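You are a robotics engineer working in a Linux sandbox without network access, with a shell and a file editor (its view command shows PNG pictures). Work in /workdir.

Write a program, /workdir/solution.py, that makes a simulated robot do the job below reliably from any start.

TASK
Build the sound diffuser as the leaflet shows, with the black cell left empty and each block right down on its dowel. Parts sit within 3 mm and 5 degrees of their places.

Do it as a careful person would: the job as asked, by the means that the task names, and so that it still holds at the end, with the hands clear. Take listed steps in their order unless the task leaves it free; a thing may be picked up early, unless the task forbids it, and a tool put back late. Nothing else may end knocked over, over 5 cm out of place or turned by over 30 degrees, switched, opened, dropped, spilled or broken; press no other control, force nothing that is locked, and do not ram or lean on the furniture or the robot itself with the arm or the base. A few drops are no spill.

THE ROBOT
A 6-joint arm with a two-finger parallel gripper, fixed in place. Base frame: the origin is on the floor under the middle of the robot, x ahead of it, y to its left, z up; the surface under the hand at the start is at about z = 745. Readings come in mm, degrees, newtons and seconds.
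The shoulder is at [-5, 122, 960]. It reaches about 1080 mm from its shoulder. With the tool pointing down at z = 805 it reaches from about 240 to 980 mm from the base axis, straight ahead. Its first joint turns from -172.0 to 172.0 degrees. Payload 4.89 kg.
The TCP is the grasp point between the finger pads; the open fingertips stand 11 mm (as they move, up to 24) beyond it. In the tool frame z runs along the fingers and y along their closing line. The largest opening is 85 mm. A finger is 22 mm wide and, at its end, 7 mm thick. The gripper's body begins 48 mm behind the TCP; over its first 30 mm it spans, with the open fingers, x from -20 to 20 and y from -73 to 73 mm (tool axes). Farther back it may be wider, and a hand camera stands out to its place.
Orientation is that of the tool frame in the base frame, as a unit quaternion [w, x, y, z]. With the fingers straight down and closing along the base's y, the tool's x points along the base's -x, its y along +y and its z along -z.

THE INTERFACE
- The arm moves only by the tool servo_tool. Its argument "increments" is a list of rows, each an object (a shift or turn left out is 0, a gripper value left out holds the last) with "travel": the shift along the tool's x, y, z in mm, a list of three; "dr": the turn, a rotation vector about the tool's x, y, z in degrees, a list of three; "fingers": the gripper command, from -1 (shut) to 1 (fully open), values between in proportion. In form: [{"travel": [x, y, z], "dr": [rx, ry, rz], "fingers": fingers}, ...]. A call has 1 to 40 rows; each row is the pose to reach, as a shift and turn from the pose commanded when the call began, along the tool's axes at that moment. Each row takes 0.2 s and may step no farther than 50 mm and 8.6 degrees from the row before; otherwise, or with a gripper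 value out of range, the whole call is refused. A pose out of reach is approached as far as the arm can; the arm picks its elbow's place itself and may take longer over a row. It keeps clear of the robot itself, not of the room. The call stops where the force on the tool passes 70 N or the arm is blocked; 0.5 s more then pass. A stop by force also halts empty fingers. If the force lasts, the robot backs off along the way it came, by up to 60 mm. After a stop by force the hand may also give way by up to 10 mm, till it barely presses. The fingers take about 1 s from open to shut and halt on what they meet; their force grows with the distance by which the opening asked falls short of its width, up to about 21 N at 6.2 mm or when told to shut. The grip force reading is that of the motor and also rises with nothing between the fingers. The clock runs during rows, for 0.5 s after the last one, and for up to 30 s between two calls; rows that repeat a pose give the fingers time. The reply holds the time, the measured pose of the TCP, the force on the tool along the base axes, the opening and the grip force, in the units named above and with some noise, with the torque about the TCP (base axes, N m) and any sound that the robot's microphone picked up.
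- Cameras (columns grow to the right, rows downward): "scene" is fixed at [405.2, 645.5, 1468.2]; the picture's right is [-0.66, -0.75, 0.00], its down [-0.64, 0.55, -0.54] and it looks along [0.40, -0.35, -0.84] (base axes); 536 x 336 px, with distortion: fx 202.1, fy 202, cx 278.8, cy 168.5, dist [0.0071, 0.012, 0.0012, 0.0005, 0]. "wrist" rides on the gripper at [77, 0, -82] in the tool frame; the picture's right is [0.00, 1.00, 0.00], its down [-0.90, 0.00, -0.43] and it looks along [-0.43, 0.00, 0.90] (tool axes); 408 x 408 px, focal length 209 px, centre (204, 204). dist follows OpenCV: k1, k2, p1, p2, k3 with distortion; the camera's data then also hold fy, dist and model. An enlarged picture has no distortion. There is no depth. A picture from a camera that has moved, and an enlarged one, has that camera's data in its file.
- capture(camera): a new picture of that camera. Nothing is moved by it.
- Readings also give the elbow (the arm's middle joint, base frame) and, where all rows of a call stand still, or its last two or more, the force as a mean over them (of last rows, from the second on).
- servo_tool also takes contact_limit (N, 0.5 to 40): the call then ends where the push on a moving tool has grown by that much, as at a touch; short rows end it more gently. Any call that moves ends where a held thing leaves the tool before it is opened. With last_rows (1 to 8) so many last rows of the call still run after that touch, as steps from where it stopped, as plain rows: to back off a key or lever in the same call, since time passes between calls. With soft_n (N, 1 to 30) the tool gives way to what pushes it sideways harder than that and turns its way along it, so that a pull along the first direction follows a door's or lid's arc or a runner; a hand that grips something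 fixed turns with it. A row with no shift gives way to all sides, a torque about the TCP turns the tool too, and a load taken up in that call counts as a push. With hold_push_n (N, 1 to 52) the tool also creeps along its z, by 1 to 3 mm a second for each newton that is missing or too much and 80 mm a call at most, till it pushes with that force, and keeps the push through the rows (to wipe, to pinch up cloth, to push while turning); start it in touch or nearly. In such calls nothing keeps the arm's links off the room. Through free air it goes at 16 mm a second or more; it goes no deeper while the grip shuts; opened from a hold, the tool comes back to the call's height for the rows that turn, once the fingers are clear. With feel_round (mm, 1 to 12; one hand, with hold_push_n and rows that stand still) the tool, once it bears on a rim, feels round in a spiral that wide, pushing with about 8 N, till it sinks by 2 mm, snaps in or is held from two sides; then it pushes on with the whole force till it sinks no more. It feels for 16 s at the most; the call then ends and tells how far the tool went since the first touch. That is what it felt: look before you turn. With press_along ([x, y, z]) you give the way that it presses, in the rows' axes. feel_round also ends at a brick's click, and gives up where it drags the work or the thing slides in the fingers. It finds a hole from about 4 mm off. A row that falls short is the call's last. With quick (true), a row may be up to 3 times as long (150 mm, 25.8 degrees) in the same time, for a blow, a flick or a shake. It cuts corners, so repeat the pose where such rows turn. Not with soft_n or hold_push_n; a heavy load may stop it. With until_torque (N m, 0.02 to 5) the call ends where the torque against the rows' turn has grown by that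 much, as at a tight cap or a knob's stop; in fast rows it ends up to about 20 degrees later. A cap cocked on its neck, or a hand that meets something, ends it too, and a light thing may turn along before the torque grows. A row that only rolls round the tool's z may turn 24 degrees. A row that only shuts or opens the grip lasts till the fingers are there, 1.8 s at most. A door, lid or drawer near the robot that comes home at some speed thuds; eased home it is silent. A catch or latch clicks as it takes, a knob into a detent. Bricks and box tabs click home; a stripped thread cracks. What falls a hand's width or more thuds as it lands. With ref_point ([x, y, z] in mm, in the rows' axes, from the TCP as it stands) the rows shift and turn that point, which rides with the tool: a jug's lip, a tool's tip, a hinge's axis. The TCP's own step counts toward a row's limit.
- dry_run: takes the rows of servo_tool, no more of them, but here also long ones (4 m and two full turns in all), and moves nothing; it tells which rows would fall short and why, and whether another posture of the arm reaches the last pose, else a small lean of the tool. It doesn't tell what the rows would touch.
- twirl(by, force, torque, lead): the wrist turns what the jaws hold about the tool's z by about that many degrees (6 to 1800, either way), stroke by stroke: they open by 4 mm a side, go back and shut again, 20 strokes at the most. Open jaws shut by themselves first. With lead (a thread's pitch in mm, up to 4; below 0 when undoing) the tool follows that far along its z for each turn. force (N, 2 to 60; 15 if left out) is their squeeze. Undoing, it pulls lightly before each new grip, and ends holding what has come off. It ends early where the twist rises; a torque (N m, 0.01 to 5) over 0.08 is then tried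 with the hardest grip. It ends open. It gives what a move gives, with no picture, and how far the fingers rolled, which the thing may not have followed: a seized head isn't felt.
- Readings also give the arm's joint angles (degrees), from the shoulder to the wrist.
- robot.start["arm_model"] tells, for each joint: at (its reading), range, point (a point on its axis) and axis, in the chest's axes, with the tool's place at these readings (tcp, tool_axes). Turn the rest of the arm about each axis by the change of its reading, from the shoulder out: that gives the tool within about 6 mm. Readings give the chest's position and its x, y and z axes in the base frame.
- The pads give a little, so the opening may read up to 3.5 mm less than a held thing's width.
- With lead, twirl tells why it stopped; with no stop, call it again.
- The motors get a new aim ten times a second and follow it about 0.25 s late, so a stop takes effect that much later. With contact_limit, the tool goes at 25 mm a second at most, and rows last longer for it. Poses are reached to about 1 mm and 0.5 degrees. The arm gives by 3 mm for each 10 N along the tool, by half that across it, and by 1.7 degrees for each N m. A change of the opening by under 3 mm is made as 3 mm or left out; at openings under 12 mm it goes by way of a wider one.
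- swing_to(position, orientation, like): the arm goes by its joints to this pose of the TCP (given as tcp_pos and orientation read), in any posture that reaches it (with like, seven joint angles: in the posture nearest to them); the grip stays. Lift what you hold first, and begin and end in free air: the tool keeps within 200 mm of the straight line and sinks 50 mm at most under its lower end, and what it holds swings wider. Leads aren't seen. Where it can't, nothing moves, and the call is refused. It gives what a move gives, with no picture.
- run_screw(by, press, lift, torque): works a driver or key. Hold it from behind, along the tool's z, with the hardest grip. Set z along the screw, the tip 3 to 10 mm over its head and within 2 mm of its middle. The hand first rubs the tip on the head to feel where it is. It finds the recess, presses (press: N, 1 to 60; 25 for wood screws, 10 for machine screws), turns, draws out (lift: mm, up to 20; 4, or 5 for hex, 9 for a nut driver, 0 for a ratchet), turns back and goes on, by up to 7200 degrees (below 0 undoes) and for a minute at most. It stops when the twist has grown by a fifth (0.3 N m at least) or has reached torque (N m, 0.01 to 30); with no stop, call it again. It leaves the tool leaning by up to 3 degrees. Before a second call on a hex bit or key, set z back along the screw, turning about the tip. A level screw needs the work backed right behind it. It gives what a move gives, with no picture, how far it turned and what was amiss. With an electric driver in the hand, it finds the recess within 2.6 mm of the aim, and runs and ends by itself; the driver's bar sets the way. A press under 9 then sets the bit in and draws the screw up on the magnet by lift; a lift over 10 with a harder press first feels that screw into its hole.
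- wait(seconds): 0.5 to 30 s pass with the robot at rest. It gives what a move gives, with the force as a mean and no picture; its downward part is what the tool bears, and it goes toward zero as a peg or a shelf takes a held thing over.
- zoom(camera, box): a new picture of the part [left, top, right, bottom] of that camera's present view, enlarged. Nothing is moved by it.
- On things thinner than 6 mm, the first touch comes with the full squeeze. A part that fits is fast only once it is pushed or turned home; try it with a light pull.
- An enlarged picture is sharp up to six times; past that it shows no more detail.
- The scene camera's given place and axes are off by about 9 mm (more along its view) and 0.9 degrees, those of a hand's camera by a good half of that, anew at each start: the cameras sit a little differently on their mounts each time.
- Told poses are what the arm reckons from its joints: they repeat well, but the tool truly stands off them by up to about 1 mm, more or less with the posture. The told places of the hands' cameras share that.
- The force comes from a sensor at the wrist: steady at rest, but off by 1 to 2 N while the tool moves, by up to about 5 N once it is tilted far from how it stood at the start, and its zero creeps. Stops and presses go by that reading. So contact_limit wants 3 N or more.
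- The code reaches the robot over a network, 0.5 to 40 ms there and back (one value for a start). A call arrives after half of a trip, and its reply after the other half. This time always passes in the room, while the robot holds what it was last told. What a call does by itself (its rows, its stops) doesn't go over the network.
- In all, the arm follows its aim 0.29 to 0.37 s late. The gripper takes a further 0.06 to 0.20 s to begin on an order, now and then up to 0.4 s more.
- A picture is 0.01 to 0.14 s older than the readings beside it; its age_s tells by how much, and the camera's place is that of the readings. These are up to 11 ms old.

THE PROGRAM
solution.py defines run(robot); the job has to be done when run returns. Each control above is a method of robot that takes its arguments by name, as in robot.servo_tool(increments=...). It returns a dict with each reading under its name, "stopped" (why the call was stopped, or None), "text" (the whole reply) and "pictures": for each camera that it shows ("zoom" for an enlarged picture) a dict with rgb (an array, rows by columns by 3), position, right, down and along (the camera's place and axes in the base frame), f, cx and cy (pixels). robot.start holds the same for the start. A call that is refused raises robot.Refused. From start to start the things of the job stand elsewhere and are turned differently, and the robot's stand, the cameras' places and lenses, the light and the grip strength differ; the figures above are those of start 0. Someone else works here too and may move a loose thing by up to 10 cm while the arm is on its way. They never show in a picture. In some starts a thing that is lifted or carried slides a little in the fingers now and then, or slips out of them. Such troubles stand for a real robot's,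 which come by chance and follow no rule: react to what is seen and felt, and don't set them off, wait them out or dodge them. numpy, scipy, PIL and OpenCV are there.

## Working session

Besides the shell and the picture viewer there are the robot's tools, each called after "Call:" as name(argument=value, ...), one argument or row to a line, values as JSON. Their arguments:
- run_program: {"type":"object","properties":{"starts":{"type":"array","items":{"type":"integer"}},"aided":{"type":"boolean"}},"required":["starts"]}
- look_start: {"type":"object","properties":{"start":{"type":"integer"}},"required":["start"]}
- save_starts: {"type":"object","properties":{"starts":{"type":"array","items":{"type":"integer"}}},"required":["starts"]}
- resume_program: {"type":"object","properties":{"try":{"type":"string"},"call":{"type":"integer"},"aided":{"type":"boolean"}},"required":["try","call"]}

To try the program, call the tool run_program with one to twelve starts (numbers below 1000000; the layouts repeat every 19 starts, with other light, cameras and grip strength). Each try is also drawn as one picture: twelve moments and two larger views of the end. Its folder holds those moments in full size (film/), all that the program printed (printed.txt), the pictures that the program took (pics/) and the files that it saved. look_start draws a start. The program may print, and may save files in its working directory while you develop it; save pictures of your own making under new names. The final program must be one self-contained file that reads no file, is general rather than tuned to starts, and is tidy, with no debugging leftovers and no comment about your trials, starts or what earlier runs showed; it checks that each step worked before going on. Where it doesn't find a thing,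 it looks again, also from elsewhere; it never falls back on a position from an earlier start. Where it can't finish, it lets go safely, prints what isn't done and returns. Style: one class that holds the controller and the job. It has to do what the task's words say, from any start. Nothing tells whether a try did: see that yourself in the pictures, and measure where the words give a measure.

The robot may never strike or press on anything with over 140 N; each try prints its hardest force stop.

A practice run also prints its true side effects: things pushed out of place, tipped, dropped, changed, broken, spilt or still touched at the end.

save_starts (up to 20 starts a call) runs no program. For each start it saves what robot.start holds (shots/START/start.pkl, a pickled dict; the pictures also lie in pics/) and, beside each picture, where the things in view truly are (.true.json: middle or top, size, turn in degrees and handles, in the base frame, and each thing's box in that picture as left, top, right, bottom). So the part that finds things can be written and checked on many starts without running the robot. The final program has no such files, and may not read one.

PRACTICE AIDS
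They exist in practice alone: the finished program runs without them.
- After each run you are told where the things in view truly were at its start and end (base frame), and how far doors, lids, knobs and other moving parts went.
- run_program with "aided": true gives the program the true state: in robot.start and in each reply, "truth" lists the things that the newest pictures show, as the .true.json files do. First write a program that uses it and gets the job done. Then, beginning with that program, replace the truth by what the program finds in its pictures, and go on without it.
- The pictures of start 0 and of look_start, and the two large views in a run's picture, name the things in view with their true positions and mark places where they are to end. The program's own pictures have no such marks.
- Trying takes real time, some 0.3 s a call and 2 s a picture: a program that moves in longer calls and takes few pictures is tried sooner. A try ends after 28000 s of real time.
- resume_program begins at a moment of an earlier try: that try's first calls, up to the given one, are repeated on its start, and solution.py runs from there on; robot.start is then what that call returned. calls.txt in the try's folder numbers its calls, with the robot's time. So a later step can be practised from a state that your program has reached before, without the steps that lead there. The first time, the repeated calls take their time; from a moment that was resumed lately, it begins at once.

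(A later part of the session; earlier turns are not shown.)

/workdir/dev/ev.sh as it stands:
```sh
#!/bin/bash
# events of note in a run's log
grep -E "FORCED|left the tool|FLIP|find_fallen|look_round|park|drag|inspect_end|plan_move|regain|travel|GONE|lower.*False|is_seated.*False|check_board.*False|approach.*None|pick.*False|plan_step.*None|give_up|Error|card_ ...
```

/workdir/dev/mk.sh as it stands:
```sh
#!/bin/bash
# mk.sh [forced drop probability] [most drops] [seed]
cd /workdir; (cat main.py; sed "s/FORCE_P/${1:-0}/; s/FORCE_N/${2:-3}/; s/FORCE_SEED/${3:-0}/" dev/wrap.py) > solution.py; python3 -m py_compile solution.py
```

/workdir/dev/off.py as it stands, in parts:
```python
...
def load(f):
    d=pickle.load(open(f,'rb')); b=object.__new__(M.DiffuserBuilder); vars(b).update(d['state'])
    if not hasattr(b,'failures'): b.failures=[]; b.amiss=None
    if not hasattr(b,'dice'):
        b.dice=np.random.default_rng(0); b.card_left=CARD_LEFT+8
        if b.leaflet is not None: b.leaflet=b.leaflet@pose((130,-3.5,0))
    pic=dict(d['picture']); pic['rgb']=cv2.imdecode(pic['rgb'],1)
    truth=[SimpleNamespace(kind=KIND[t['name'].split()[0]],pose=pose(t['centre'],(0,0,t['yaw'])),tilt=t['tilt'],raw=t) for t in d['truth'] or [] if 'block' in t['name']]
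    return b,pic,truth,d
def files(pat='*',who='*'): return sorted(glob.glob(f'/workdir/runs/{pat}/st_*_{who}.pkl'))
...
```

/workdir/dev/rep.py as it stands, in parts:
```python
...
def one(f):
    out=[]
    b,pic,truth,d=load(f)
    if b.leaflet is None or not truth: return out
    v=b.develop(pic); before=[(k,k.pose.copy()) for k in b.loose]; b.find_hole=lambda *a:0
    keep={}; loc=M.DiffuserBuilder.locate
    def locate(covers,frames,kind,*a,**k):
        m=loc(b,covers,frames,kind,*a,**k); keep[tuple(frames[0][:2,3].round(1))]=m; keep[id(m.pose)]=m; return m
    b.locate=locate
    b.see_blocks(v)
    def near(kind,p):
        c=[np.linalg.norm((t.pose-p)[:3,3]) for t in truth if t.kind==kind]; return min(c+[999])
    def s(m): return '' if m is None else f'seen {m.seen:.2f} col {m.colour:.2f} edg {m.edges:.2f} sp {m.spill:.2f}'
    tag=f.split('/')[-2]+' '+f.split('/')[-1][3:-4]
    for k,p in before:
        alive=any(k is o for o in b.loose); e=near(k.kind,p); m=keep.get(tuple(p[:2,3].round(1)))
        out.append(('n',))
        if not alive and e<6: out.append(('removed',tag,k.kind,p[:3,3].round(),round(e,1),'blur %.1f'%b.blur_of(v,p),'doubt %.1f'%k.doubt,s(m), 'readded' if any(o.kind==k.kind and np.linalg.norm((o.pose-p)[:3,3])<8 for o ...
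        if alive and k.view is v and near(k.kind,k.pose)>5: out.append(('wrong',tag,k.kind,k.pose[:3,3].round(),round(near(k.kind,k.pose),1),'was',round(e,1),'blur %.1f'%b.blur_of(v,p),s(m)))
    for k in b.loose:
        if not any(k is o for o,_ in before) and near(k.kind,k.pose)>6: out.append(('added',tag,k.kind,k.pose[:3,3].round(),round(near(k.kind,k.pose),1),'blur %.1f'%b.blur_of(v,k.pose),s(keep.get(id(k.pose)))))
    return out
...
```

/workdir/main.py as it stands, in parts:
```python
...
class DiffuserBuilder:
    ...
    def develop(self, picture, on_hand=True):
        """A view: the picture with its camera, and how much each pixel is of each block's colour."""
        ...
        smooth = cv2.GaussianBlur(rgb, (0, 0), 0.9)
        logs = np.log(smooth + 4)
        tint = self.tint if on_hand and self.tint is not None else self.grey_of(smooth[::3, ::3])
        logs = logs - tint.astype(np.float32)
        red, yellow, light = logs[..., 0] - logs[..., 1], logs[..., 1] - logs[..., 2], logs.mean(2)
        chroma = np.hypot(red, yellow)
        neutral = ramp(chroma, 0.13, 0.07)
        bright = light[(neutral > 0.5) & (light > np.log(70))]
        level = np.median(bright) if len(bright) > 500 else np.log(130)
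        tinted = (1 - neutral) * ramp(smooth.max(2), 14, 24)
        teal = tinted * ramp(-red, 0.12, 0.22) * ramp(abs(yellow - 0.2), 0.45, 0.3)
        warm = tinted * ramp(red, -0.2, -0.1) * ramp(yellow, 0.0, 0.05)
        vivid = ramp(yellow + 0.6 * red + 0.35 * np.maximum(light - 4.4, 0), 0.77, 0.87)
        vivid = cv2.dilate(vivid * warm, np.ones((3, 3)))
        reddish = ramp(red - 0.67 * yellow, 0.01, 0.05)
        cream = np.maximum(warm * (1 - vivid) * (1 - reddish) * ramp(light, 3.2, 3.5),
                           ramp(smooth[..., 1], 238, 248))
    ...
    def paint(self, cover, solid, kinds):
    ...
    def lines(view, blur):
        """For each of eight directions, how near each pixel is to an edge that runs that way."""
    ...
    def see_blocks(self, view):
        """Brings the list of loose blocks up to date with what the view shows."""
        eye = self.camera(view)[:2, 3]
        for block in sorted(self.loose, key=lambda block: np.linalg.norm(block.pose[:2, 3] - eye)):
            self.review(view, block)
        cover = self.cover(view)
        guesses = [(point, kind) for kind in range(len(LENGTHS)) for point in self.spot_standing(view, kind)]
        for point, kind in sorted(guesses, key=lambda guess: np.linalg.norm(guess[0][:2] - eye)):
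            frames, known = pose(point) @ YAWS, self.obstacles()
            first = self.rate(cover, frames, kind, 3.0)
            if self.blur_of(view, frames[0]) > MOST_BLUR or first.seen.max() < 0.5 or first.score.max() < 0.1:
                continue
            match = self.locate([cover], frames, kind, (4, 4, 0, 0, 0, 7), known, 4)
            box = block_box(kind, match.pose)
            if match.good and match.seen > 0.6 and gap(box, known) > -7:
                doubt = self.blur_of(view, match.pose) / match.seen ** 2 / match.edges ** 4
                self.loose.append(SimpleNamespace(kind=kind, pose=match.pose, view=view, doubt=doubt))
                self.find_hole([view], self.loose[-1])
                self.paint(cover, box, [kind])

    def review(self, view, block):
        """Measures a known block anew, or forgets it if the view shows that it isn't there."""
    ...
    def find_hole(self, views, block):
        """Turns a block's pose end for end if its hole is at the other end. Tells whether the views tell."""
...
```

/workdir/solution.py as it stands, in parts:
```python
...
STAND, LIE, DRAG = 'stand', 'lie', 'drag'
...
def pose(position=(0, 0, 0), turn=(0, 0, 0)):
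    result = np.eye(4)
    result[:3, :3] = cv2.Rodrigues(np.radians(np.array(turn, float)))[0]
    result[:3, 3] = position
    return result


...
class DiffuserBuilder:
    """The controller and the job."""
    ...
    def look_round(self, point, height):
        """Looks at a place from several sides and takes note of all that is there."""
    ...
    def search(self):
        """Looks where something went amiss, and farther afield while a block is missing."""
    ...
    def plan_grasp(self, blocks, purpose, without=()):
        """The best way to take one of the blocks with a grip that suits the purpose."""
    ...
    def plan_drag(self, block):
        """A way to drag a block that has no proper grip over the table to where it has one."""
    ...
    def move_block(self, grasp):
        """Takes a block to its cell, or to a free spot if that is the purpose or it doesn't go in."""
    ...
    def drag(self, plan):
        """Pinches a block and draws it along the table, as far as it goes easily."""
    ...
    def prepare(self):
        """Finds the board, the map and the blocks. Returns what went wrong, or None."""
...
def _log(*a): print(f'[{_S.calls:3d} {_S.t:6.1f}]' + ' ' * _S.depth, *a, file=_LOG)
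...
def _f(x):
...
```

Call:
run_program(
  starts=[100,101,102,103,104,105,106,107,108,109],
  aided=true,
)

```text
start 100: the program ran to its end; ended at 529 s after 253 calls; force stops 0; side effects: none; picture: runs/014_start100/film.png
truly, at the start (base frame, mm): diffuser board middle [758.0, -118.0, 759.0], turned -166.0 degrees; short diffuser block middle [860.0, -274.0, 760.0], turned 66.0 degrees; short diffuser block middle [845.0, 61.0, 760.0], turned 102.0 degrees; medium diffuser block middle [703.0, -279.0, 771.0], turned 75.0 degrees; short diffuser block middle [717.0, 56.0, 760.0], turned 90.0 degrees; long diffuser block middle [635.0, -271.0, 782.0], turned 91.0 degrees; short diffuser block middle [634.0, 54.0, 760.0], turned 91.0 degrees; long diffuser block middle [848.0, -353.0, 782.0], turned 119.0 degrees; medium diffuser block middle [1005.0, 85.0, 771.0], turned 6.0 degrees; medium diffuser block middle [771.0, -313.0, 771.0], turned 91.0 degrees; longest diffuser block middle [755.0, 120.0, 793.0], turned 72.0 degrees; medium diffuser block middle [700.0, -376.0, 771.0], turned 90.0 degrees; longest diffuser block middle [666.0, 151.0, 793.0], turned -55.0 degrees; long diffuser block middle [891.0, -441.0, 782.0], turned 120.0 degrees; long diffuser block middle [738.0, 205.0, 782.0], turned -138.0 degrees; longest diffuser block middle [596.0, -375.0, 793.0], turned -78.0 degrees
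truly, at the end (base frame, mm): diffuser board middle [758.0, -118.0, 759.0], turned -166.0 degrees; short diffuser block middle [832.0, -164.0, 775.0], turned 104.0 degrees; short diffuser block middle [753.0, -183.0, 775.0], turned 14.0 degrees; medium diffuser block middle [743.0, -143.0, 786.0], turned 104.0 degrees; short diffuser block middle [764.0, -53.0, 775.0], turned 104.0 degrees; long diffuser block middle [684.0, -73.0, 797.0], turned 104.0 degrees; short diffuser block middle [774.0, -94.0, 775.0], turned 104.0 degrees; long diffuser block middle [694.0, -113.0, 797.0], turned -166.0 degrees; medium diffuser block middle [724.0, -63.0, 786.0], turned 14.0 degrees; medium diffuser block middle [713.0, -192.0, 786.0], turned 14.0 degrees; longest diffuser block middle [783.0, -133.0, 808.0], turned 103.0 degrees; medium diffuser block middle [703.0, -152.0, 786.0], turned -167.0 degrees; longest diffuser block middle [823.0, -124.0, 808.0], turned 13.0 degrees; long diffuser block middle [813.0, -84.0, 797.0], turned 104.0 degrees; long diffuser block middle [793.0, -173.0, 797.0], turned -166.0 degrees; longest diffuser block middle [734.0, -103.0, 808.0], turned -166.0 degrees
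The diffuser is built.

start 101: the program ran to its end; ended at 546 s after 260 calls; force stops 0; side effects: none; picture: runs/014_start101/film.png
truly, at the start (base frame, mm): diffuser board middle [554.0, -456.0, 759.0], turned -66.0 degrees; short diffuser block middle [477.0, -267.0, 760.0], turned -173.0 degrees; short diffuser block middle [386.0, -535.0, 760.0], turned -146.0 degrees; medium diffuser block middle [661.0, -337.0, 771.0], turned -132.0 degrees; short diffuser block middle [431.0, -582.0, 760.0], turned -119.0 degrees; long diffuser block middle [716.0, -383.0, 782.0], turned -142.0 degrees; short diffuser block middle [505.0, -648.0, 760.0], turned -142.0 degrees; long diffuser block middle [576.0, -220.0, 782.0], turned -100.0 degrees; medium diffuser block middle [310.0, -436.0, 771.0], turned -83.0 degrees; medium diffuser block middle [686.0, -243.0, 771.0], turned -162.0 degrees; longest diffuser block middle [379.0, -653.0, 793.0], turned -156.0 degrees; medium diffuser block middle [750.0, -296.0, 771.0], turned -115.0 degrees; longest diffuser block middle [453.0, -688.0, 793.0], turned 112.0 degrees; long diffuser block middle [627.0, -141.0, 782.0], turned -107.0 degrees; long diffuser block middle [244.0, -660.0, 782.0], turned 167.0 degrees; longest diffuser block middle [843.0, -236.0, 793.0], turned -109.0 degrees
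truly, at the end (base frame, mm): diffuser board middle [554.0, -456.0, 759.0], turned -66.0 degrees; short diffuser block middle [618.0, -450.0, 775.0], turned -156.0 degrees; short diffuser block middle [489.0, -463.0, 775.0], turned -66.0 degrees; medium diffuser block middle [635.0, -487.0, 786.0], turned -66.0 degrees; short diffuser block middle [584.0, -375.0, 775.0], turned -156.0 degrees; long diffuser block middle [523.0, -537.0, 797.0], turned 114.0 degrees; short diffuser block middle [526.0, -446.0, 775.0], turned -156.0 degrees; long diffuser block middle [561.0, -520.0, 797.0], turned -156.0 degrees; medium diffuser block middle [581.0, -466.0, 786.0], turned -156.0 degrees; medium diffuser block middle [506.0, -500.0, 786.0], turned 114.0 degrees; longest diffuser block middle [544.0, -484.0, 808.0], turned -156.0 degrees; medium diffuser block middle [598.0, -504.0, 786.0], turned -66.0 degrees; longest diffuser block middle [563.0, -430.0, 808.0], turned 24.0 degrees; long diffuser block middle [601.0, -412.0, 797.0], turned -66.0 degrees; long diffuser block middle [509.0, -409.0, 797.0], turned -156.0 degrees; longest diffuser block middle [547.0, -392.0, 808.0], turned -66.0 degrees
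The diffuser is built.

start 102: the program ran to its end; ended at 563 s after 275 calls; force stops 0; side effects: none; picture: runs/014_start102/film.png
truly, at the start (base frame, mm): diffuser board middle [758.0, 303.0, 759.0], turned -91.0 degrees; short diffuser block middle [595.0, 418.0, 760.0], turned -29.0 degrees; short diffuser block middle [574.0, 209.0, 760.0], turned -119.0 degrees; medium diffuser block middle [729.0, 452.0, 771.0], turned -47.0 degrees; short diffuser block middle [704.0, 151.0, 760.0], turned -69.0 degrees; long diffuser block middle [804.0, 439.0, 782.0], turned -105.0 degrees; short diffuser block middle [810.0, 166.0, 760.0], turned 97.0 degrees; long diffuser block middle [644.0, 497.0, 782.0], turned -93.0 degrees; medium diffuser block middle [486.0, 125.0, 771.0], turned 47.0 degrees; medium diffuser block middle [723.0, 548.0, 771.0], turned -86.0 degrees; longest diffuser block middle [699.0, 50.0, 793.0], turned -97.0 degrees; medium diffuser block middle [791.0, 528.0, 771.0], turned 91.0 degrees; longest diffuser block middle [781.0, 98.0, 793.0], turned -95.0 degrees; long diffuser block middle [645.0, 588.0, 782.0], turned -142.0 degrees; long diffuser block middle [519.0, 25.0, 782.0], turned -179.0 degrees; longest diffuser block middle [783.0, 609.0, 793.0], turned -101.0 degrees
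truly, at the end (base frame, mm): diffuser board middle [758.0, 303.0, 759.0], turned -91.0 degrees; short diffuser block middle [820.0, 282.0, 775.0], turned -91.0 degrees; short diffuser block middle [738.0, 324.0, 775.0], turned -91.0 degrees; medium diffuser block middle [697.0, 284.0, 786.0], turned -90.0 degrees; short diffuser block middle [697.0, 324.0, 775.0], turned -90.0 degrees; long diffuser block middle [820.0, 322.0, 797.0], turned -91.0 degrees; short diffuser block middle [821.0, 364.0, 775.0], turned 90.0 degrees; long diffuser block middle [739.0, 365.0, 797.0], turned -91.0 degrees; medium diffuser block middle [779.0, 283.0, 786.0], turned 89.0 degrees; medium diffuser block middle [779.0, 241.0, 786.0], turned 0.0 degrees; longest diffuser block middle [779.0, 324.0, 808.0], turned 179.0 degrees; medium diffuser block middle [819.0, 241.0, 786.0], turned 180.0 degrees; longest diffuser block middle [737.0, 283.0, 808.0], turned -90.0 degrees; long diffuser block middle [696.0, 242.0, 797.0], turned 180.0 degrees; long diffuser block middle [737.0, 242.0, 797.0], turned -90.0 degrees; longest diffuser block middle [780.0, 364.0, 808.0], turned 179.0 degrees
The diffuser is built.

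start 103: the program ran to its end; ended at 680 s after 309 calls; force stops 0; side effects: none; picture: runs/014_start103/film.png
truly, at the start (base frame, mm): diffuser board middle [594.0, 254.0, 759.0], turned -4.0 degrees; short diffuser block middle [539.0, 432.0, 760.0], turned 101.0 degrees; short diffuser block middle [649.0, 83.0, 760.0], turned -110.0 degrees; medium diffuser block middle [819.0, 373.0, 771.0], turned -122.0 degrees; short diffuser block middle [840.0, 199.0, 760.0], turned -85.0 degrees; long diffuser block middle [739.0, 347.0, 782.0], turned -89.0 degrees; short diffuser block middle [768.0, 168.0, 760.0], turned 86.0 degrees; long diffuser block middle [619.0, 497.0, 782.0], turned -66.0 degrees; medium diffuser block middle [565.0, 65.0, 771.0], turned -107.0 degrees; medium diffuser block middle [709.0, 522.0, 771.0], turned -93.0 degrees; longest diffuser block middle [721.0, 16.0, 793.0], turned -102.0 degrees; medium diffuser block middle [789.0, 513.0, 771.0], turned -111.0 degrees; longest diffuser block middle [854.0, -4.0, 793.0], turned -86.0 degrees; long diffuser block middle [652.0, 614.0, 782.0], turned -114.0 degrees; long diffuser block middle [653.0, -53.0, 782.0], turned 118.0 degrees; longest diffuser block middle [815.0, 592.0, 793.0], turned 178.0 degrees
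truly, at the end (base frame, mm): diffuser board middle [594.0, 254.0, 759.0], turned -4.0 degrees; short diffuser block middle [619.0, 314.0, 775.0], turned 176.0 degrees; short diffuser block middle [538.0, 320.0, 775.0], turned -94.0 degrees; medium diffuser block middle [616.0, 273.0, 786.0], turned 176.0 degrees; short diffuser block middle [570.0, 194.0, 775.0], turned -4.0 degrees; long diffuser block middle [651.0, 189.0, 797.0], turned -4.0 degrees; short diffuser block middle [572.0, 236.0, 775.0], turned 86.0 degrees; long diffuser block middle [531.0, 239.0, 797.0], turned -94.0 degrees; medium diffuser block middle [610.0, 192.0, 786.0], turned -94.0 degrees; medium diffuser block middle [660.0, 311.0, 786.0], turned -4.0 degrees; longest diffuser block middle [576.0, 276.0, 808.0], turned 176.0 degrees; medium diffuser block middle [657.0, 271.0, 786.0], turned -4.0 degrees; longest diffuser block middle [614.0, 232.0, 808.0], turned -4.0 degrees; long diffuser block middle [654.0, 229.0, 797.0], turned 176.0 degrees; long diffuser block middle [579.0, 317.0, 797.0], turned 86.0 degrees; longest diffuser block middle [534.0, 279.0, 808.0], turned -94.0 degrees
The diffuser is built.

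start 104: the program ran to its end; ended at 627 s after 281 calls; force stops 0; side effects: none; picture: runs/014_start104/film.png
truly, at the start (base frame, mm): diffuser board middle [614.0, 322.0, 759.0], turned -94.0 degrees; short diffuser block middle [567.0, 475.0, 760.0], turned 62.0 degrees; short diffuser block middle [596.0, 178.0, 760.0], turned -71.0 degrees; medium diffuser block middle [668.0, 466.0, 771.0], turned -99.0 degrees; short diffuser block middle [665.0, 120.0, 760.0], turned -56.0 degrees; long diffuser block middle [731.0, 488.0, 782.0], turned -102.0 degrees; short diffuser block middle [750.0, 132.0, 760.0], turned -88.0 degrees; long diffuser block middle [586.0, 549.0, 782.0], turned -82.0 degrees; medium diffuser block middle [542.0, 37.0, 771.0], turned -73.0 degrees; medium diffuser block middle [672.0, 552.0, 771.0], turned -100.0 degrees; longest diffuser block middle [528.0, 175.0, 793.0], turned -9.0 degrees; medium diffuser block middle [738.0, 586.0, 771.0], turned -84.0 degrees; longest diffuser block middle [850.0, 160.0, 793.0], turned -75.0 degrees; long diffuser block middle [568.0, 640.0, 782.0], turned 67.0 degrees; long diffuser block middle [464.0, 31.0, 782.0], turned -132.0 degrees; longest diffuser block middle [694.0, 660.0, 793.0], turned -30.0 degrees
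truly, at the end (base frame, mm): diffuser board middle [614.0, 321.0, 759.0], turned -94.0 degrees; short diffuser block middle [554.0, 346.0, 775.0], turned -5.0 degrees; short diffuser block middle [680.0, 378.0, 775.0], turned -94.0 degrees; medium diffuser block middle [671.0, 255.0, 786.0], turned 176.0 degrees; short diffuser block middle [595.0, 343.0, 775.0], turned -94.0 degrees; long diffuser block middle [547.0, 265.0, 797.0], turned -95.0 degrees; short diffuser block middle [674.0, 296.0, 775.0], turned -94.0 degrees; long diffuser block middle [589.0, 261.0, 797.0], turned -4.0 degrees; medium diffuser block middle [632.0, 299.0, 786.0], turned -4.0 degrees; medium diffuser block middle [630.0, 258.0, 786.0], turned -95.0 degrees; longest diffuser block middle [636.0, 340.0, 808.0], turned -94.0 degrees; medium diffuser block middle [551.0, 305.0, 786.0], turned -5.0 degrees; longest diffuser block middle [592.0, 302.0, 808.0], turned -95.0 degrees; long diffuser block middle [677.0, 337.0, 797.0], turned 86.0 degrees; long diffuser block middle [598.0, 384.0, 797.0], turned -94.0 degrees; longest diffuser block middle [639.0, 381.0, 808.0], turned 86.0 degrees
The diffuser is built.

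start 105: the program ran to its end; ended at 530 s after 245 calls; force stops 0; side effects: none; picture: runs/014_start105/film.png
truly, at the start (base frame, mm): diffuser board middle [676.0, 290.0, 759.0], turned -90.0 degrees; short diffuser block middle [486.0, 323.0, 760.0], turned 107.0 degrees; short diffuser block middle [559.0, 154.0, 760.0], turned -82.0 degrees; medium diffuser block middle [632.0, 431.0, 771.0], turned -98.0 degrees; short diffuser block middle [644.0, 72.0, 760.0], turned -16.0 degrees; long diffuser block middle [767.0, 427.0, 782.0], turned -86.0 degrees; short diffuser block middle [734.0, 52.0, 760.0], turned 152.0 degrees; long diffuser block middle [565.0, 552.0, 782.0], turned 3.0 degrees; medium diffuser block middle [477.0, 126.0, 771.0], turned 70.0 degrees; medium diffuser block middle [645.0, 525.0, 771.0], turned -66.0 degrees; longest diffuser block middle [632.0, 1.0, 793.0], turned -94.0 degrees; medium diffuser block middle [790.0, 501.0, 771.0], turned -102.0 degrees; longest diffuser block middle [718.0, 145.0, 793.0], turned -93.0 degrees; long diffuser block middle [581.0, 644.0, 782.0], turned 15.0 degrees; long diffuser block middle [468.0, -57.0, 782.0], turned 138.0 degrees; longest diffuser block middle [725.0, 582.0, 793.0], turned -19.0 degrees
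truly, at the end (base frame, mm): diffuser board middle [676.0, 290.0, 759.0], turned -90.0 degrees; short diffuser block middle [655.0, 310.0, 775.0], turned 90.0 degrees; short diffuser block middle [615.0, 310.0, 775.0], turned -90.0 degrees; medium diffuser block middle [614.0, 269.0, 786.0], turned -90.0 degrees; short diffuser block middle [737.0, 352.0, 775.0], turned 0.0 degrees; long diffuser block middle [656.0, 229.0, 797.0], turned 0.0 degrees; short diffuser block middle [738.0, 270.0, 775.0], turned 180.0 degrees; long diffuser block middle [615.0, 228.0, 797.0], turned 90.0 degrees; medium diffuser block middle [697.0, 229.0, 786.0], turned 0.0 degrees; medium diffuser block middle [738.0, 229.0, 786.0], turned -90.0 degrees; longest diffuser block middle [697.0, 310.0, 808.0], turned -180.0 degrees; medium diffuser block middle [696.0, 270.0, 786.0], turned -180.0 degrees; longest diffuser block middle [655.0, 270.0, 808.0], turned -90.0 degrees; long diffuser block middle [655.0, 351.0, 797.0], turned 0.0 degrees; long diffuser block middle [737.0, 311.0, 797.0], turned -180.0 degrees; longest diffuser block middle [696.0, 352.0, 808.0], turned -90.0 degrees
The diffuser is built.

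start 106: the simulator could not run this start; take another

start 107: the program ran to its end; ended at 564 s after 270 calls; force stops 0; side effects: none; picture: runs/014_start107/film.png
truly, at the start (base frame, mm): diffuser board middle [575.0, -529.0, 759.0], turned -135.0 degrees; short diffuser block middle [515.0, -342.0, 760.0], turned 59.0 degrees; short diffuser block middle [399.0, -402.0, 760.0], turned -117.0 degrees; medium diffuser block middle [690.0, -428.0, 771.0], turned -102.0 degrees; short diffuser block middle [496.0, -655.0, 760.0], turned -157.0 degrees; long diffuser block middle [741.0, -490.0, 782.0], turned -127.0 degrees; short diffuser block middle [546.0, -722.0, 760.0], turned 109.0 degrees; long diffuser block middle [580.0, -299.0, 782.0], turned -173.0 degrees; medium diffuser block middle [325.0, -616.0, 771.0], turned -51.0 degrees; medium diffuser block middle [690.0, -309.0, 771.0], turned -122.0 degrees; longest diffuser block middle [366.0, -666.0, 793.0], turned 63.0 degrees; medium diffuser block middle [784.0, -419.0, 771.0], turned -148.0 degrees; longest diffuser block middle [479.0, -774.0, 793.0], turned -165.0 degrees; long diffuser block middle [759.0, -276.0, 782.0], turned -161.0 degrees; long diffuser block middle [291.0, -488.0, 782.0], turned -95.0 degrees; longest diffuser block middle [851.0, -272.0, 793.0], turned 141.0 degrees
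truly, at the end (base frame, mm): diffuser board middle [575.0, -529.0, 759.0], turned -135.0 degrees; short diffuser block middle [546.0, -471.0, 775.0], turned 135.0 degrees; short diffuser block middle [604.0, -587.0, 775.0], turned -135.0 degrees; medium diffuser block middle [517.0, -500.0, 786.0], turned -135.0 degrees; short diffuser block middle [575.0, -500.0, 775.0], turned -135.0 degrees; long diffuser block middle [488.0, -529.0, 797.0], turned -135.0 degrees; short diffuser block middle [662.0, -529.0, 775.0], turned 135.0 degrees; long diffuser block middle [633.0, -557.0, 797.0], turned -135.0 degrees; medium diffuser block middle [575.0, -557.0, 786.0], turned -135.0 degrees; medium diffuser block middle [546.0, -587.0, 786.0], turned 135.0 degrees; longest diffuser block middle [633.0, -499.0, 808.0], turned 135.0 degrees; medium diffuser block middle [575.0, -615.0, 786.0], turned -135.0 degrees; longest diffuser block middle [604.0, -529.0, 808.0], turned 135.0 degrees; long diffuser block middle [604.0, -471.0, 797.0], turned -135.0 degrees; long diffuser block middle [517.0, -557.0, 797.0], turned -45.0 degrees; longest diffuser block middle [546.0, -529.0, 808.0], turned 135.0 degrees
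The diffuser is built.

start 108: the program ran to its end; ended at 526 s after 245 calls; force stops 0; side effects: none; picture: runs/014_start108/film.png
truly, at the start (base frame, mm): diffuser board middle [670.0, 283.0, 759.0], turned -85.0 degrees; short diffuser block middle [501.0, 272.0, 760.0], turned -56.0 degrees; short diffuser block middle [502.0, 163.0, 760.0], turned -104.0 degrees; medium diffuser block middle [650.0, 423.0, 771.0], turned -92.0 degrees; short diffuser block middle [624.0, 132.0, 760.0], turned -93.0 degrees; long diffuser block middle [730.0, 432.0, 782.0], turned -105.0 degrees; short diffuser block middle [720.0, 104.0, 760.0], turned -95.0 degrees; long diffuser block middle [490.0, 474.0, 782.0], turned -77.0 degrees; medium diffuser block middle [629.0, -51.0, 771.0], turned -156.0 degrees; medium diffuser block middle [635.0, 512.0, 771.0], turned 102.0 degrees; longest diffuser block middle [639.0, 50.0, 793.0], turned 127.0 degrees; medium diffuser block middle [725.0, 511.0, 771.0], turned 175.0 degrees; longest diffuser block middle [735.0, -1.0, 793.0], turned -85.0 degrees; long diffuser block middle [452.0, 585.0, 782.0], turned -10.0 degrees; long diffuser block middle [444.0, 23.0, 782.0], turned 12.0 degrees; longest diffuser block middle [700.0, 575.0, 793.0], turned 172.0 degrees
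truly, at the end (base frame, mm): diffuser board middle [670.0, 283.0, 759.0], turned -85.0 degrees; short diffuser block middle [733.0, 268.0, 775.0], turned -85.0 degrees; short diffuser block middle [648.0, 301.0, 775.0], turned -85.0 degrees; medium diffuser block middle [737.0, 227.0, 786.0], turned -175.0 degrees; short diffuser block middle [726.0, 349.0, 775.0], turned -85.0 degrees; long diffuser block middle [729.0, 309.0, 797.0], turned -85.0 degrees; short diffuser block middle [607.0, 297.0, 775.0], turned -85.0 degrees; long diffuser block middle [656.0, 220.0, 797.0], turned -175.0 degrees; medium diffuser block middle [696.0, 223.0, 786.0], turned -85.0 degrees; medium diffuser block middle [611.0, 257.0, 786.0], turned 95.0 degrees; longest diffuser block middle [689.0, 305.0, 808.0], turned -175.0 degrees; medium diffuser block middle [693.0, 264.0, 786.0], turned 95.0 degrees; longest diffuser block middle [652.0, 260.0, 808.0], turned -175.0 degrees; long diffuser block middle [644.0, 342.0, 797.0], turned 5.0 degrees; long diffuser block middle [615.0, 216.0, 797.0], turned 95.0 degrees; longest diffuser block middle [685.0, 346.0, 808.0], turned 95.0 degrees
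The diffuser is built.

start 109: the program ran to its end; ended at 620 s after 286 calls; force stops 0; side effects: none; picture: runs/014_start109/film.png
truly, at the start (base frame, mm): diffuser board middle [669.0, 318.0, 759.0], turned -80.0 degrees; short diffuser block middle [566.0, 503.0, 760.0], turned -165.0 degrees; short diffuser block middle [611.0, 157.0, 760.0], turned 74.0 degrees; medium diffuser block middle [714.0, 464.0, 771.0], turned -91.0 degrees; short diffuser block middle [820.0, 244.0, 760.0], turned -81.0 degrees; long diffuser block middle [791.0, 481.0, 782.0], turned -89.0 degrees; short diffuser block middle [847.0, 157.0, 760.0], turned -81.0 degrees; long diffuser block middle [603.0, 564.0, 782.0], turned -97.0 degrees; medium diffuser block middle [505.0, 47.0, 771.0], turned 134.0 degrees; medium diffuser block middle [726.0, 592.0, 771.0], turned -125.0 degrees; longest diffuser block middle [677.0, 56.0, 793.0], turned -88.0 degrees; medium diffuser block middle [922.0, 522.0, 771.0], turned -104.0 degrees; longest diffuser block middle [777.0, 91.0, 793.0], turned -68.0 degrees; long diffuser block middle [618.0, 665.0, 782.0], turned -116.0 degrees; long diffuser block middle [670.0, -26.0, 782.0], turned 6.0 degrees; longest diffuser block middle [843.0, 644.0, 793.0], turned 110.0 degrees
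truly, at the end (base frame, mm): diffuser board middle [669.0, 318.0, 759.0], turned -80.0 degrees; short diffuser block middle [718.0, 390.0, 775.0], turned -170.0 degrees; short diffuser block middle [605.0, 327.0, 775.0], turned 10.0 degrees; medium diffuser block middle [700.0, 261.0, 786.0], turned -170.0 degrees; short diffuser block middle [645.0, 334.0, 775.0], turned -80.0 degrees; long diffuser block middle [620.0, 246.0, 797.0], turned -170.0 degrees; short diffuser block middle [733.0, 309.0, 775.0], turned -80.0 degrees; long diffuser block middle [638.0, 374.0, 797.0], turned -80.0 degrees; medium diffuser block middle [612.0, 286.0, 786.0], turned -170.0 degrees; medium diffuser block middle [693.0, 302.0, 786.0], turned 100.0 degrees; longest diffuser block middle [653.0, 294.0, 808.0], turned -170.0 degrees; medium diffuser block middle [741.0, 269.0, 786.0], turned -80.0 degrees; longest diffuser block middle [686.0, 342.0, 808.0], turned 10.0 degrees; long diffuser block middle [726.0, 349.0, 797.0], turned -80.0 degrees; long diffuser block middle [660.0, 254.0, 797.0], turned 100.0 degrees; longest diffuser block middle [678.0, 382.0, 808.0], turned -169.0 degrees
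The diffuser is built.
```

```bash
cd /workdir/dev; python3 chk.py $(ls -d ../runs/014_* | grep -v 106); ls ../runs/014_start106 2>&1 | head -5; for d in ../runs/014_*; do echo == $d; [ -f $d/log.txt ] && ./ev.sh $d 170 | grep -v -E "measure_card|survey|placed 15"; done
```

```text
014_start100 right cells 15 of 15 worst xy 1.4 z 0.0 yaw 1 quarter 2
014_start101 right cells 15 of 15 worst xy 1.8 z 0.0 yaw 0 quarter 2
014_start102 right cells 15 of 15 worst xy 1.6 z 0.0 yaw 1 quarter 2
014_start103 right cells 15 of 15 worst xy 1.2 z 0.0 yaw 0 quarter 2
014_start104 right cells 15 of 15 worst xy 1.7 z 0.0 yaw 1 quarter 2
014_start105 right cells 15 of 15 worst xy 0.7 z 0.0 yaw 0 quarter 2
014_start107 right cells 15 of 15 worst xy 1.0 z 0.0 yaw 0 quarter 2
014_start108 right cells 15 of 15 worst xy 1.1 z 0.0 yaw 0 quarter 2
014_start109 right cells 15 of 15 worst xy 1.2 z 0.0 yaw 1 quarter 2
log.txt
pics
printed.txt
solution.py
st_000_find_board.pkl
== ../runs/014_start100
== ../runs/014_start101
== ../runs/014_start102
== ../runs/014_start103
[113 218.1] stop: stopped in row 9: the held thing left the tool; the commanded pose is now the measured one [709.7, 521.3, 903.0] F [1.3, -0.7, 0.1] gap 23.0 
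[113 218.1] pick -> False 
[115 221.6] TRUTH new medium diffuser block [839. 645. 765.] yaw 133.0 tilt 90
[121 234.2] find_fallen (4 views,1,[709.7 521.3 764.98]) -> (839.4,644.0,765.0 yaw -47.2 tilt 90.1) FOUND true medium d=[-0.39 1.04 0.03] dyaw=0.2 tilt=90 [seen 0.58 col 
[123 247.2] find_hole (1 views,{kind=1,pose=(839.4,644.0,765.0 yaw -47.2 tilt 89.9),doubt=0.50}) -> True FLIP [-0.73 -0.68 0. ] 
[123 247.2] inspect_end ({kind=1,pose=(839.4,644.0,765.0 yaw -47.2 tilt 89.9),doubt=0.50}) -> None 
[123 247.2] look_round ([709.7 521.3 903. ],240) -> None missing [] placed 4 cpu 77.5
[165 343.6] plan_move -> grasp[k3 for stand at (815.7,590.6,793.0 yaw -4.0 tilt 0.0) tool (811.4,590.9,834.1 yaw 176.0 tilt 160.0) lean 20 hold 30 open 60.0 cost 25] 
[177 372.2] park (stand) -> None 
[177 372.2] plan_move -> grasp[k1 for stand at (839.4,644.0,765.0 yaw -47.2 tilt 89.9) tool (826.7,632.3,774.6 yaw -137.1 tilt 140.1) lean -50 hold 30 open 60.0 cost 81] 
[189 402.1] park (stand) -> None 
== ../runs/014_start104
[129 253.5] see_blocks (view) -> None n=8 (was 8) fresh 2 NEW k1(662.1,550.2,770.9 yaw 4.0 tilt 0.0) GONE k1(738.1,585.6,770.9 yaw 5.3 tilt 0.0) 
[129 253.5] approach -> None cpu 1.2
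[202 424.8] travel ((846.0,177.4,914.9 yaw -75.3 tilt 180.0),60.00) -> False 
[236 506.8] stop: stopped in row 9: the held thing left the tool; the commanded pose is now the measured one [693.6, 657.8, 960.6] F [0.1, 1.2, -0.3] gap 13.6 
[236 506.8] pick -> False 
[238 512.5] TRUTH new longest diffuser block [660. 751. 769.] yaw -84.0 tilt 86
[244 527.1] find_fallen (4 views,3,[693.6 657.8 764.93]) -> (661.1,750.7,768.4 yaw 5.6 tilt 94.7) FOUND true longest d=[-1.08 0.28 0.61] dyaw=0.4 tilt=86 [seen 0.98 col 0
[247 541.2] find_hole (1 views,{kind=3,pose=(661.1,750.7,768.4 yaw 5.6 tilt 85.3),doubt=0.50}) -> True FLIP [-0.1 0.99 0.08] 
[247 541.2] inspect_end ({kind=3,pose=(661.1,750.7,768.4 yaw 5.6 tilt 85.3),doubt=0.50}) -> None 
[247 541.2] look_round ([693.6 657.8 960.6],240) -> None missing [] placed 14 cpu 4.5
[247 541.2] plan_move -> grasp[k3 for lie at (661.1,750.7,768.4 yaw 5.6 tilt 85.3) tool (664.2,718.7,778.1 yaw -84.3 tilt 165.3) lean 100 hold 30 open 60.0 cost 15] 
[256 566.0] TRUTH new longest diffuser block [602. 683. 793.] yaw -180.0 tilt 90
[259 573.1] park (lie) -> None 
[261 576.0] TRUTH new longest diffuser block [602. 684. 765.] yaw -59.0 tilt 90
== ../runs/014_start105
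== ../runs/014_start106
[104 189.5] stop: stopped in row 8: the held thing left the tool; the commanded pose is now the measured one [679.0, 467.5, 892.8] F [-0.2, -0.6, -0.7] gap 0.0 
[104 189.5] pick -> False 
== ../runs/014_start107
[ 76 139.3] see_blocks (view) -> None n=12 (was 12) fresh 2 NEW k0(489.5,-666.6,760.3 yaw 17.3 tilt 0.0) GONE k0(547.3,-721.7,760.3 yaw 19.2 tilt 0.0) 
[ 76 139.3] approach -> None cpu 1.4
== ../runs/014_start108
== ../runs/014_start109
[141 300.1] plan_move -> grasp[k1 for stand at (923.5,519.7,771.4 yaw 75.4 tilt 0.0) tool (901.0,525.6,795.0 yaw 165.4 tilt 140.0) lean 40 hold 15 open 47.0 cost 123] 
[154 331.3] park (stand) -> None 
```

```bash
cd /workdir/runs/014_start106; tail -12 log.txt | cut -c1-260; cat printed.txt; ls -la . | head; ls pics | tail -4; echo; grep -n -A12 "121 234.2" ../014_start103/log.txt | cut -c1-330 | head -20
```

```text
[ 94  172.8]   stop: stopped in row 20: the force on the tool changed by as much as was asked; the commanded pose now lies on the r [659.2, 241.8, 803.7] F [0.3, -0.2, 0.2] gap 40.0 
[ 94  172.8]  lower ((658.5,241.5,787.2 yaw -5.3 tilt 0.0),36.00,arr) -> True  cpu 0.0
[ 97  175.6]   TRUTH new medium diffuser block [659. 242. 786.] yaw -95.0 tilt 0
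[ 97  175.6]  is_seated ((0,1)) -> True true medium d=[ 0.45  0.51 -1.22] dyaw=0.3 tilt=0 [seen 0.78 col 1.00 edg 0.92 spill 0.00] off [ 0.8  -0.15 -1.21 -0.   -0.    0.49] cpu 0.2
[ 97  175.6] insert ((0,1)) -> None  cpu 0.7
[ 97  175.6] plan_step ((2,1)) -> grasp[k1 for (2, 1) at (678.5,467.7,772.2 yaw 20.0 tilt 0.0) tool (678.5,467.7,788.7 yaw -160.0 tilt 180.0) lean 0 hold 32 open 60.0 cost -18]  cpu 0.1
[ 99  179.3]  see_blocks (view) -> None n=10 (was 10) fresh 3  cpu 0.6
[101  182.1]  see_blocks (view) -> None n=10 (was 10) fresh 1  cpu 0.5
[101  182.1] approach  -> grasp[k1 for (2, 1) at (679.0,467.8,772.2 yaw 20.6 tilt 0.0) tool (679.0,467.8,788.7 yaw -159.4 tilt 180.0) lean 0 hold 32 open 60.0 cost -19]  cpu 1.4
[104  189.5]  stop: stopped in row 8: the held thing left the tool; the commanded pose is now the measured one [679.0, 467.5, 892.8] F [-0.2, -0.6, -0.7] gap 0.0 
[104  189.5] pick  -> False  cpu 0.1
[107  194.8]  TRUTH new medium diffuser block [677. 464. 771.] yaw -70.0 tilt 0
total 11228
drwxr-xr-x  4 agent agent   4096 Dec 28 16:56 .
drwxr-xr-x 52 agent agent   4096 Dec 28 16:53 ..
drwxr-xr-x  2 agent agent   4096 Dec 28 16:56 .link
-rw-r--r--  1 agent agent  10676 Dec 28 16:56 log.txt
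drwxr-xr-x  2 agent agent   4096 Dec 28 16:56 pics
-rw-r--r--  1 agent agent      0 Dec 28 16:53 printed.txt
-rw-r--r--  1 agent agent 103891 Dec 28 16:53 solution.py
-rw-r--r--  1 agent agent 279966 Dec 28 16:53 st_000_find_board.pkl
-rw-r--r--  1 agent agent 278627 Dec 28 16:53 st_002_find_board.pkl
127_wrist.json
127_wrist.png
134_zoom.json
134_zoom.png
```

```bash
cd /workdir/runs; ls 014_start106 | tail -4; cat 014_start106/pics/134_zoom.json | head -c 600; echo; grep -E "cpu [0-9]{2,}|cpu [5-9]\." 014_start*/log.txt | sed -E 's/ +/ /g' | awk '{n=length($0); print substr($0,1,90) " ... " substr($0,n-60)}'; free -g | head -2
```

```text
st_097_is_seated.pkl
st_099_approach.pkl
st_101_approach.pkl
st_107_look_round.pkl
{"position": [677.3, 472.2, 1084.6], "right": [0.9568, 0.2908, 0.0012], "down": [0.2857, -0.9406, 0.1837], "along": [0.0545, -0.1753, -0.983], "f": 270.1, "cx": 204.4, "cy": 253.6, "age_s": 0.046}
014_start100/log.txt:[108 201.1] check_grip () -> True change [ 0.44 0.14 0.46 -0.01 0.05  ... -0.4 tilt=0 [seen 1.00 col 1.00 edg 0.99 spill 0.00] cpu 71.9
014_start100/log.txt:[113 211.6] insert ((0,1)) -> None cpu 73.0 ... _start100/log.txt:[113 211.6] insert ((0,1)) -> None cpu 73.0
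014_start101/log.txt:[106 188.9] check_grip () -> True change [-0.3 -0.04 0.73 -0.1 -0.32  ... -0.2 tilt=0 [seen 1.00 col 0.94 edg 0.98 spill 0.00] cpu 72.8
014_start101/log.txt:[111 197.3] insert ((0,1)) -> None cpu 73.3 ... _start101/log.txt:[111 197.3] insert ((0,1)) -> None cpu 73.3
014_start102/log.txt:[107 198.5] see_blocks (view) -> None n=10 (was 10) fresh 1 cpu 78.3 ... 8.5] see_blocks (view) -> None n=10 (was 10) fresh 1 cpu 78.3
014_start102/log.txt:[107 198.5] approach -> grasp[k1 for (2, 1) at (486.0,125.3,771.5 yaw ... 137.3 tilt 180.0) lean 0 hold 32 open 60.0 cost -19] cpu 79.4
014_start103/log.txt:[123 247.2] look_round ([709.7 521.3 903. ],240) -> None missing [] p ... [709.7 521.3 903. ],240) -> None missing [] placed 4 cpu 77.5
014_start104/log.txt:[ 97 180.3] plan_step ((0,1)) -> grasp[k1 for (0, 1) at (672.5,552.0, ... 169.1 tilt 180.0) lean 0 hold 32 open 60.0 cost -16] cpu 70.6
014_start105/log.txt:[106 202.9] check_grip () -> True change [-0.32 -0.37 -0.1 0. -0.12 - ... =0.5 tilt=0 [seen 1.00 col 0.86 edg 1.00 spill 0.00] cpu 87.1
014_start105/log.txt:[111 211.8] insert ((2,1)) -> None cpu 87.6 ... _start105/log.txt:[111 211.8] insert ((2,1)) -> None cpu 87.6
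014_start107/log.txt:[ 94 172.7] see_blocks (view) -> None n=11 (was 11) fresh 3 cpu 76.1 ... 2.7] see_blocks (view) -> None n=11 (was 11) fresh 3 cpu 76.1
014_start107/log.txt:[ 94 172.7] approach -> grasp[k1 for (0, 0) at (784.2,-418.4,771.3 ya ... 148.6 tilt 180.0) lean 0 hold 32 open 60.0 cost -19] cpu 77.2
014_start108/log.txt:[ 92 174.5] check_grip () -> True change [-0.42 0.28 0.27 -0.03 -0.08 ... -0.2 tilt=0 [seen 1.00 col 0.83 edg 1.00 spill 0.00] cpu 74.0
014_start108/log.txt:[ 97 183.3] insert ((0,1)) -> None cpu 74.6 ... _start108/log.txt:[ 97 183.3] insert ((0,1)) -> None cpu 74.6
014_start109/log.txt: k1 (923.1,518.8,771.4 yaw 76.8 tilt 0.0) doubt 18.4 true medium d=[- ... 8.4 true medium d=[-1.12 3.23 -0.44] dyaw=-0.8 tilt=0 cpu 9.5
014_start109/log.txt:[ 99 199.0] is_seated ((3,3)) -> True true short d=[-0.05 2.43 -0.47] ...  0.88 spill 0.00] off [ 0.05 0.5 -1.35 0. -0. -0.23] cpu 74.3
014_start109/log.txt:[ 99 199.0] insert ((3,3)) -> None cpu 78.8 ... _start109/log.txt:[ 99 199.0] insert ((3,3)) -> None cpu 78.8
               total        used        free      shared  buff/cache   available
Mem:               3           0           3           0           0           3
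```

Call:
run_program(
  starts=[106],
  aided=true,
)

```text
start 106: the program ran to its end; ended at 612 s after 308 calls; force stops 0; side effects: none; picture: runs/015_start106/film.png
truly, at the start (base frame, mm): diffuser board middle [644.0, 306.0, 759.0], turned -5.0 degrees; short diffuser block middle [594.0, 503.0, 760.0], turned -66.0 degrees; short diffuser block middle [545.0, 164.0, 760.0], turned -87.0 degrees; medium diffuser block middle [679.0, 469.0, 771.0], turned -69.0 degrees; short diffuser block middle [657.0, 160.0, 760.0], turned -82.0 degrees; long diffuser block middle [765.0, 461.0, 782.0], turned -89.0 degrees; short diffuser block middle [733.0, 164.0, 760.0], turned -95.0 degrees; long diffuser block middle [520.0, 466.0, 782.0], turned 163.0 degrees; medium diffuser block middle [658.0, 16.0, 771.0], turned 126.0 degrees; medium diffuser block middle [670.0, 553.0, 771.0], turned -110.0 degrees; longest diffuser block middle [683.0, 89.0, 793.0], turned -91.0 degrees; medium diffuser block middle [795.0, 551.0, 771.0], turned -108.0 degrees; longest diffuser block middle [756.0, 89.0, 793.0], turned -99.0 degrees; long diffuser block middle [519.0, 709.0, 782.0], turned 68.0 degrees; long diffuser block middle [456.0, 140.0, 782.0], turned 75.0 degrees; longest diffuser block middle [659.0, 686.0, 793.0], turned 23.0 degrees
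truly, at the end (base frame, mm): diffuser board middle [644.0, 305.0, 759.0], turned -5.0 degrees; short diffuser block middle [588.0, 372.0, 775.0], turned -95.0 degrees; short diffuser block middle [618.0, 246.0, 775.0], turned -5.0 degrees; medium diffuser block middle [666.0, 324.0, 786.0], turned -5.0 degrees; short diffuser block middle [670.0, 365.0, 775.0], turned -95.0 degrees; long diffuser block middle [699.0, 239.0, 797.0], turned -5.0 degrees; short diffuser block middle [622.0, 287.0, 775.0], turned -95.0 degrees; long diffuser block middle [629.0, 368.0, 797.0], turned 175.0 degrees; medium diffuser block middle [707.0, 320.0, 786.0], turned 84.0 degrees; medium diffuser block middle [658.0, 243.0, 786.0], turned -96.0 degrees; longest diffuser block middle [625.0, 328.0, 808.0], turned -5.0 degrees; medium diffuser block middle [710.0, 361.0, 786.0], turned 175.0 degrees; longest diffuser block middle [663.0, 283.0, 808.0], turned 175.0 degrees; long diffuser block middle [703.0, 279.0, 797.0], turned -5.0 degrees; long diffuser block middle [580.0, 290.0, 797.0], turned 85.0 degrees; longest diffuser block middle [584.0, 332.0, 808.0], turned 85.0 degrees
The diffuser is built.
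```

```bash
cd /workdir; python3 - <<'E'
s=open('main.py').read()
def rep(a,b,n=1):
    global s
    assert s.count(a)==n,(a,s.count(a)); s=s.replace(a,b)
rep('''                self.find_hole([view], self.loose[-1])
                self.paint(cover, box, [kind])
''','''                self.find_hole([view], self.loose[-1])
                self.paint(cover, box, [kind])
        view.lines.clear()
''')
rep("level = np.median(bright) if len(bright) > 500 else np.log(130)","level = float(np.median(bright) if len(bright) > 500 else np.log(130))")
open('main.py','w').write(s)
E
sed -i 's/k.view is v/k.seen_from is v.told/' dev/rep.py; cd dev; python3 - <<'E'
from off import *
b,pic,truth,d=load(files('014_start109','survey')[0]); v=b.develop(pic)
print({k:(x.dtype.name,x.shape) for k,x in vars(v).items() if isinstance(x,np.ndarray) and x.size>100},[c.dtype.name for c in v.colours+v.akin])
E
OMP_NUM_THREADS=1 python3 mem.py ../main.py; cat rep.py | head -40
```

```text
{'rgb': ('float32', (408, 408, 3)), 'red': ('float32', (408, 408)), 'yellow': ('float32', (408, 408)), 'light': ('float32', (408, 408)), 'neutral': ('float32', (408, 408)), 'dark': ('float32', (408, 408))} ['float32', 'float32', 'float32', 'float32', 'float32', 'float32', 'float32', 'float32']
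imports VmHWM:79 VmRSS:79 RssAnon:37
survey 11 14 VmHWM:211 VmRSS:201 RssAnon:149 6.690122127532959
[-0.19 -0.36  0.28 -0.03 -0.31 -0.  ]
[-0.29 -0.21  0.04  0.02 -0.15 -0.01]
[-0.26 -0.1   0.3  -0.02 -0.48  0.  ]
grip VmHWM:211 VmRSS:100 RssAnon:48 0.9247992038726807
[839.42 644.   764.92] VmHWM:211 VmRSS:166 RssAnon:114 2.9034841060638428
"""rep.py pattern: replays see_blocks on logged states; false removals, additions and missed moves against the truth"""
from off import *
import time
from multiprocessing import Pool
def one(f):
    out=[]
    b,pic,truth,d=load(f)
    if b.leaflet is None or not truth: return out
    v=b.develop(pic); before=[(k,k.pose.copy()) for k in b.loose]; b.find_hole=lambda *a:0
    keep={}; loc=M.DiffuserBuilder.locate
    def locate(covers,frames,kind,*a,**k):
        m=loc(b,covers,frames,kind,*a,**k); keep[tuple(frames[0][:2,3].round(1))]=m; keep[id(m.pose)]=m; return m
    b.locate=locate
    b.see_blocks(v)
    def near(kind,p):
        c=[np.linalg.norm((t.pose-p)[:3,3]) for t in truth if t.kind==kind]; return min(c+[999])
    def s(m): return '' if m is None else f'seen {m.seen:.2f} col {m.colour:.2f} edg {m.edges:.2f} sp {m.spill:.2f}'
    tag=f.split('/')[-2]+' '+f.split('/')[-1][3:-4]
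    for k,p in before:
        alive=any(k is o for o in b.loose); e=near(k.kind,p); m=keep.get(tuple(p[:2,3].round(1)))
        out.append(('n',))
        if not alive and e<6: out.append(('removed',tag,k.kind,p[:3,3].round(),round(e,1),'blur %.1f'%b.blur_of(v,p),'doubt %.1f'%k.doubt,s(m), 'readded' if any(o.kind==k.kind and np.linalg.norm((o.pose-p)[:3,3])<8 for o in b.loose) else ''))
        if alive and k.seen_from is v.told and near(k.kind,k.pose)>5: out.append(('wrong',tag,k.kind,k.pose[:3,3].round(),round(near(k.kind,k.pose),1),'was',round(e,1),'blur %.1f'%b.blur_of(v,p),s(m)))
    for k in b.loose:
        if not any(k is o for o,_ in before) and near(k.kind,k.pose)>6: out.append(('added',tag,k.kind,k.pose[:3,3].round(),round(near(k.kind,k.pose),1),'blur %.1f'%b.blur_of(v,k.pose),s(keep.get(id(k.pose)))))
    return out
if __name__=='__main__':
    fs=[f for w in ('approach','look_round','survey') for f in files(sys.argv[1],w)]
    t=time.time()
    R=[r for o in Pool(2).map(one,fs) for r in o]
    print(len(fs),'views',time.time()-t,Counter(r[0] for r in R))
    for r in [r for r in R if r[0]!='n'][:int(sys.argv[2])]: print(*r)
```

```bash
cd /workdir/dev; OMP_NUM_THREADS=1 timeout 550 python3 rep.py '014*' 12 | cut -c1-200; grep -A16 "survey ()" ../runs/014_start109/log.txt | cut -c1-150 | grep -E "survey|doubt [1-9][0-9]"
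```

```text
[ 43   91.4] survey () -> None leaflet (884.2,140.6,745.4 yaw -91.3 tilt 0.0) spots 87 missing []
      k1 (923.1,518.8,771.4 yaw 76.8 tilt 0.0) doubt 18.4 true medium d=[-1.12  3.23 -0.44] dyaw=-0.8 tilt=0 cpu 9.5multiprocessing.pool.RemoteTraceback: 
"""
Traceback (most recent call last):
  File "/workdir/dev/rep.py", line 23, in one
    if alive and k.seen_from is v.told and near(k.kind,k.pose)>5: out.append(('wrong',tag,k.kind,k.pose[:3,3].round(),round(near(k.kind,k.pose),1),'was',round(e,1),'blur %.1f'%b.blur_of(v,p),s(m)))
                 ^^^^^^^^^^^
AttributeError: 'types.SimpleNamespace' object has no attribute 'seen_from'
"""

The above exception was the direct cause of the following exception:

Traceback (most recent call last):
  File "/workdir/dev/rep.py", line 30, in <module>
    R=[r for o in Pool(2).map(one,fs) for r in o]
                  ~~~~~~~~~~~^^^^^^^^
AttributeError: 'types.SimpleNamespace' object has no attribute 'seen_from'
```

```bash
cd /workdir/dev; sed -i "s/    pic=dict(d\['picture'\]); pic\['rgb'\]=cv2.imdecode/    for k in b.loose: k.seen_from=None\n    pic=dict(d['picture']); pic['rgb']=cv2.imdecode/" off.py; OMP_NUM_THREADS=1 timeout 570 python3 rep.py '014_start10[0-4]' 12 | cut -c1-200
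cat > test_drag.py <<'E'

def _build(self):
    assert not self.prepare()
    # lay two blocks down, then drag them; also drag a standing one
    for kind, lay in ((0, False), (1, True), (2, True)):
        block = next(b for b in self.loose if b.kind == kind)
        if lay:
            grasp = self.plan_grasp([b for b in self.loose if b.kind == kind], LIE)
            if grasp is None: _log('no way to lay'); continue
            self.move_block(grasp); block = self.loose[-1]
            self.look_round(block.pose[:3, 3], 240)
            block = min(self.loose, key=lambda b: np.linalg.norm(b.pose[:3, 3] - block.pose[:3, 3]))
        plan = self.plan_drag(block); _log('PLAN drag', _f(plan))
        if plan:
            self.drag(plan); self.search()
    return 'test'
DiffuserBuilder.build = _build
E
./mk.sh; cat test_drag.py >> ../solution.py
```

```text
204 views 50.30091333389282 Counter({'n': 1419})
```

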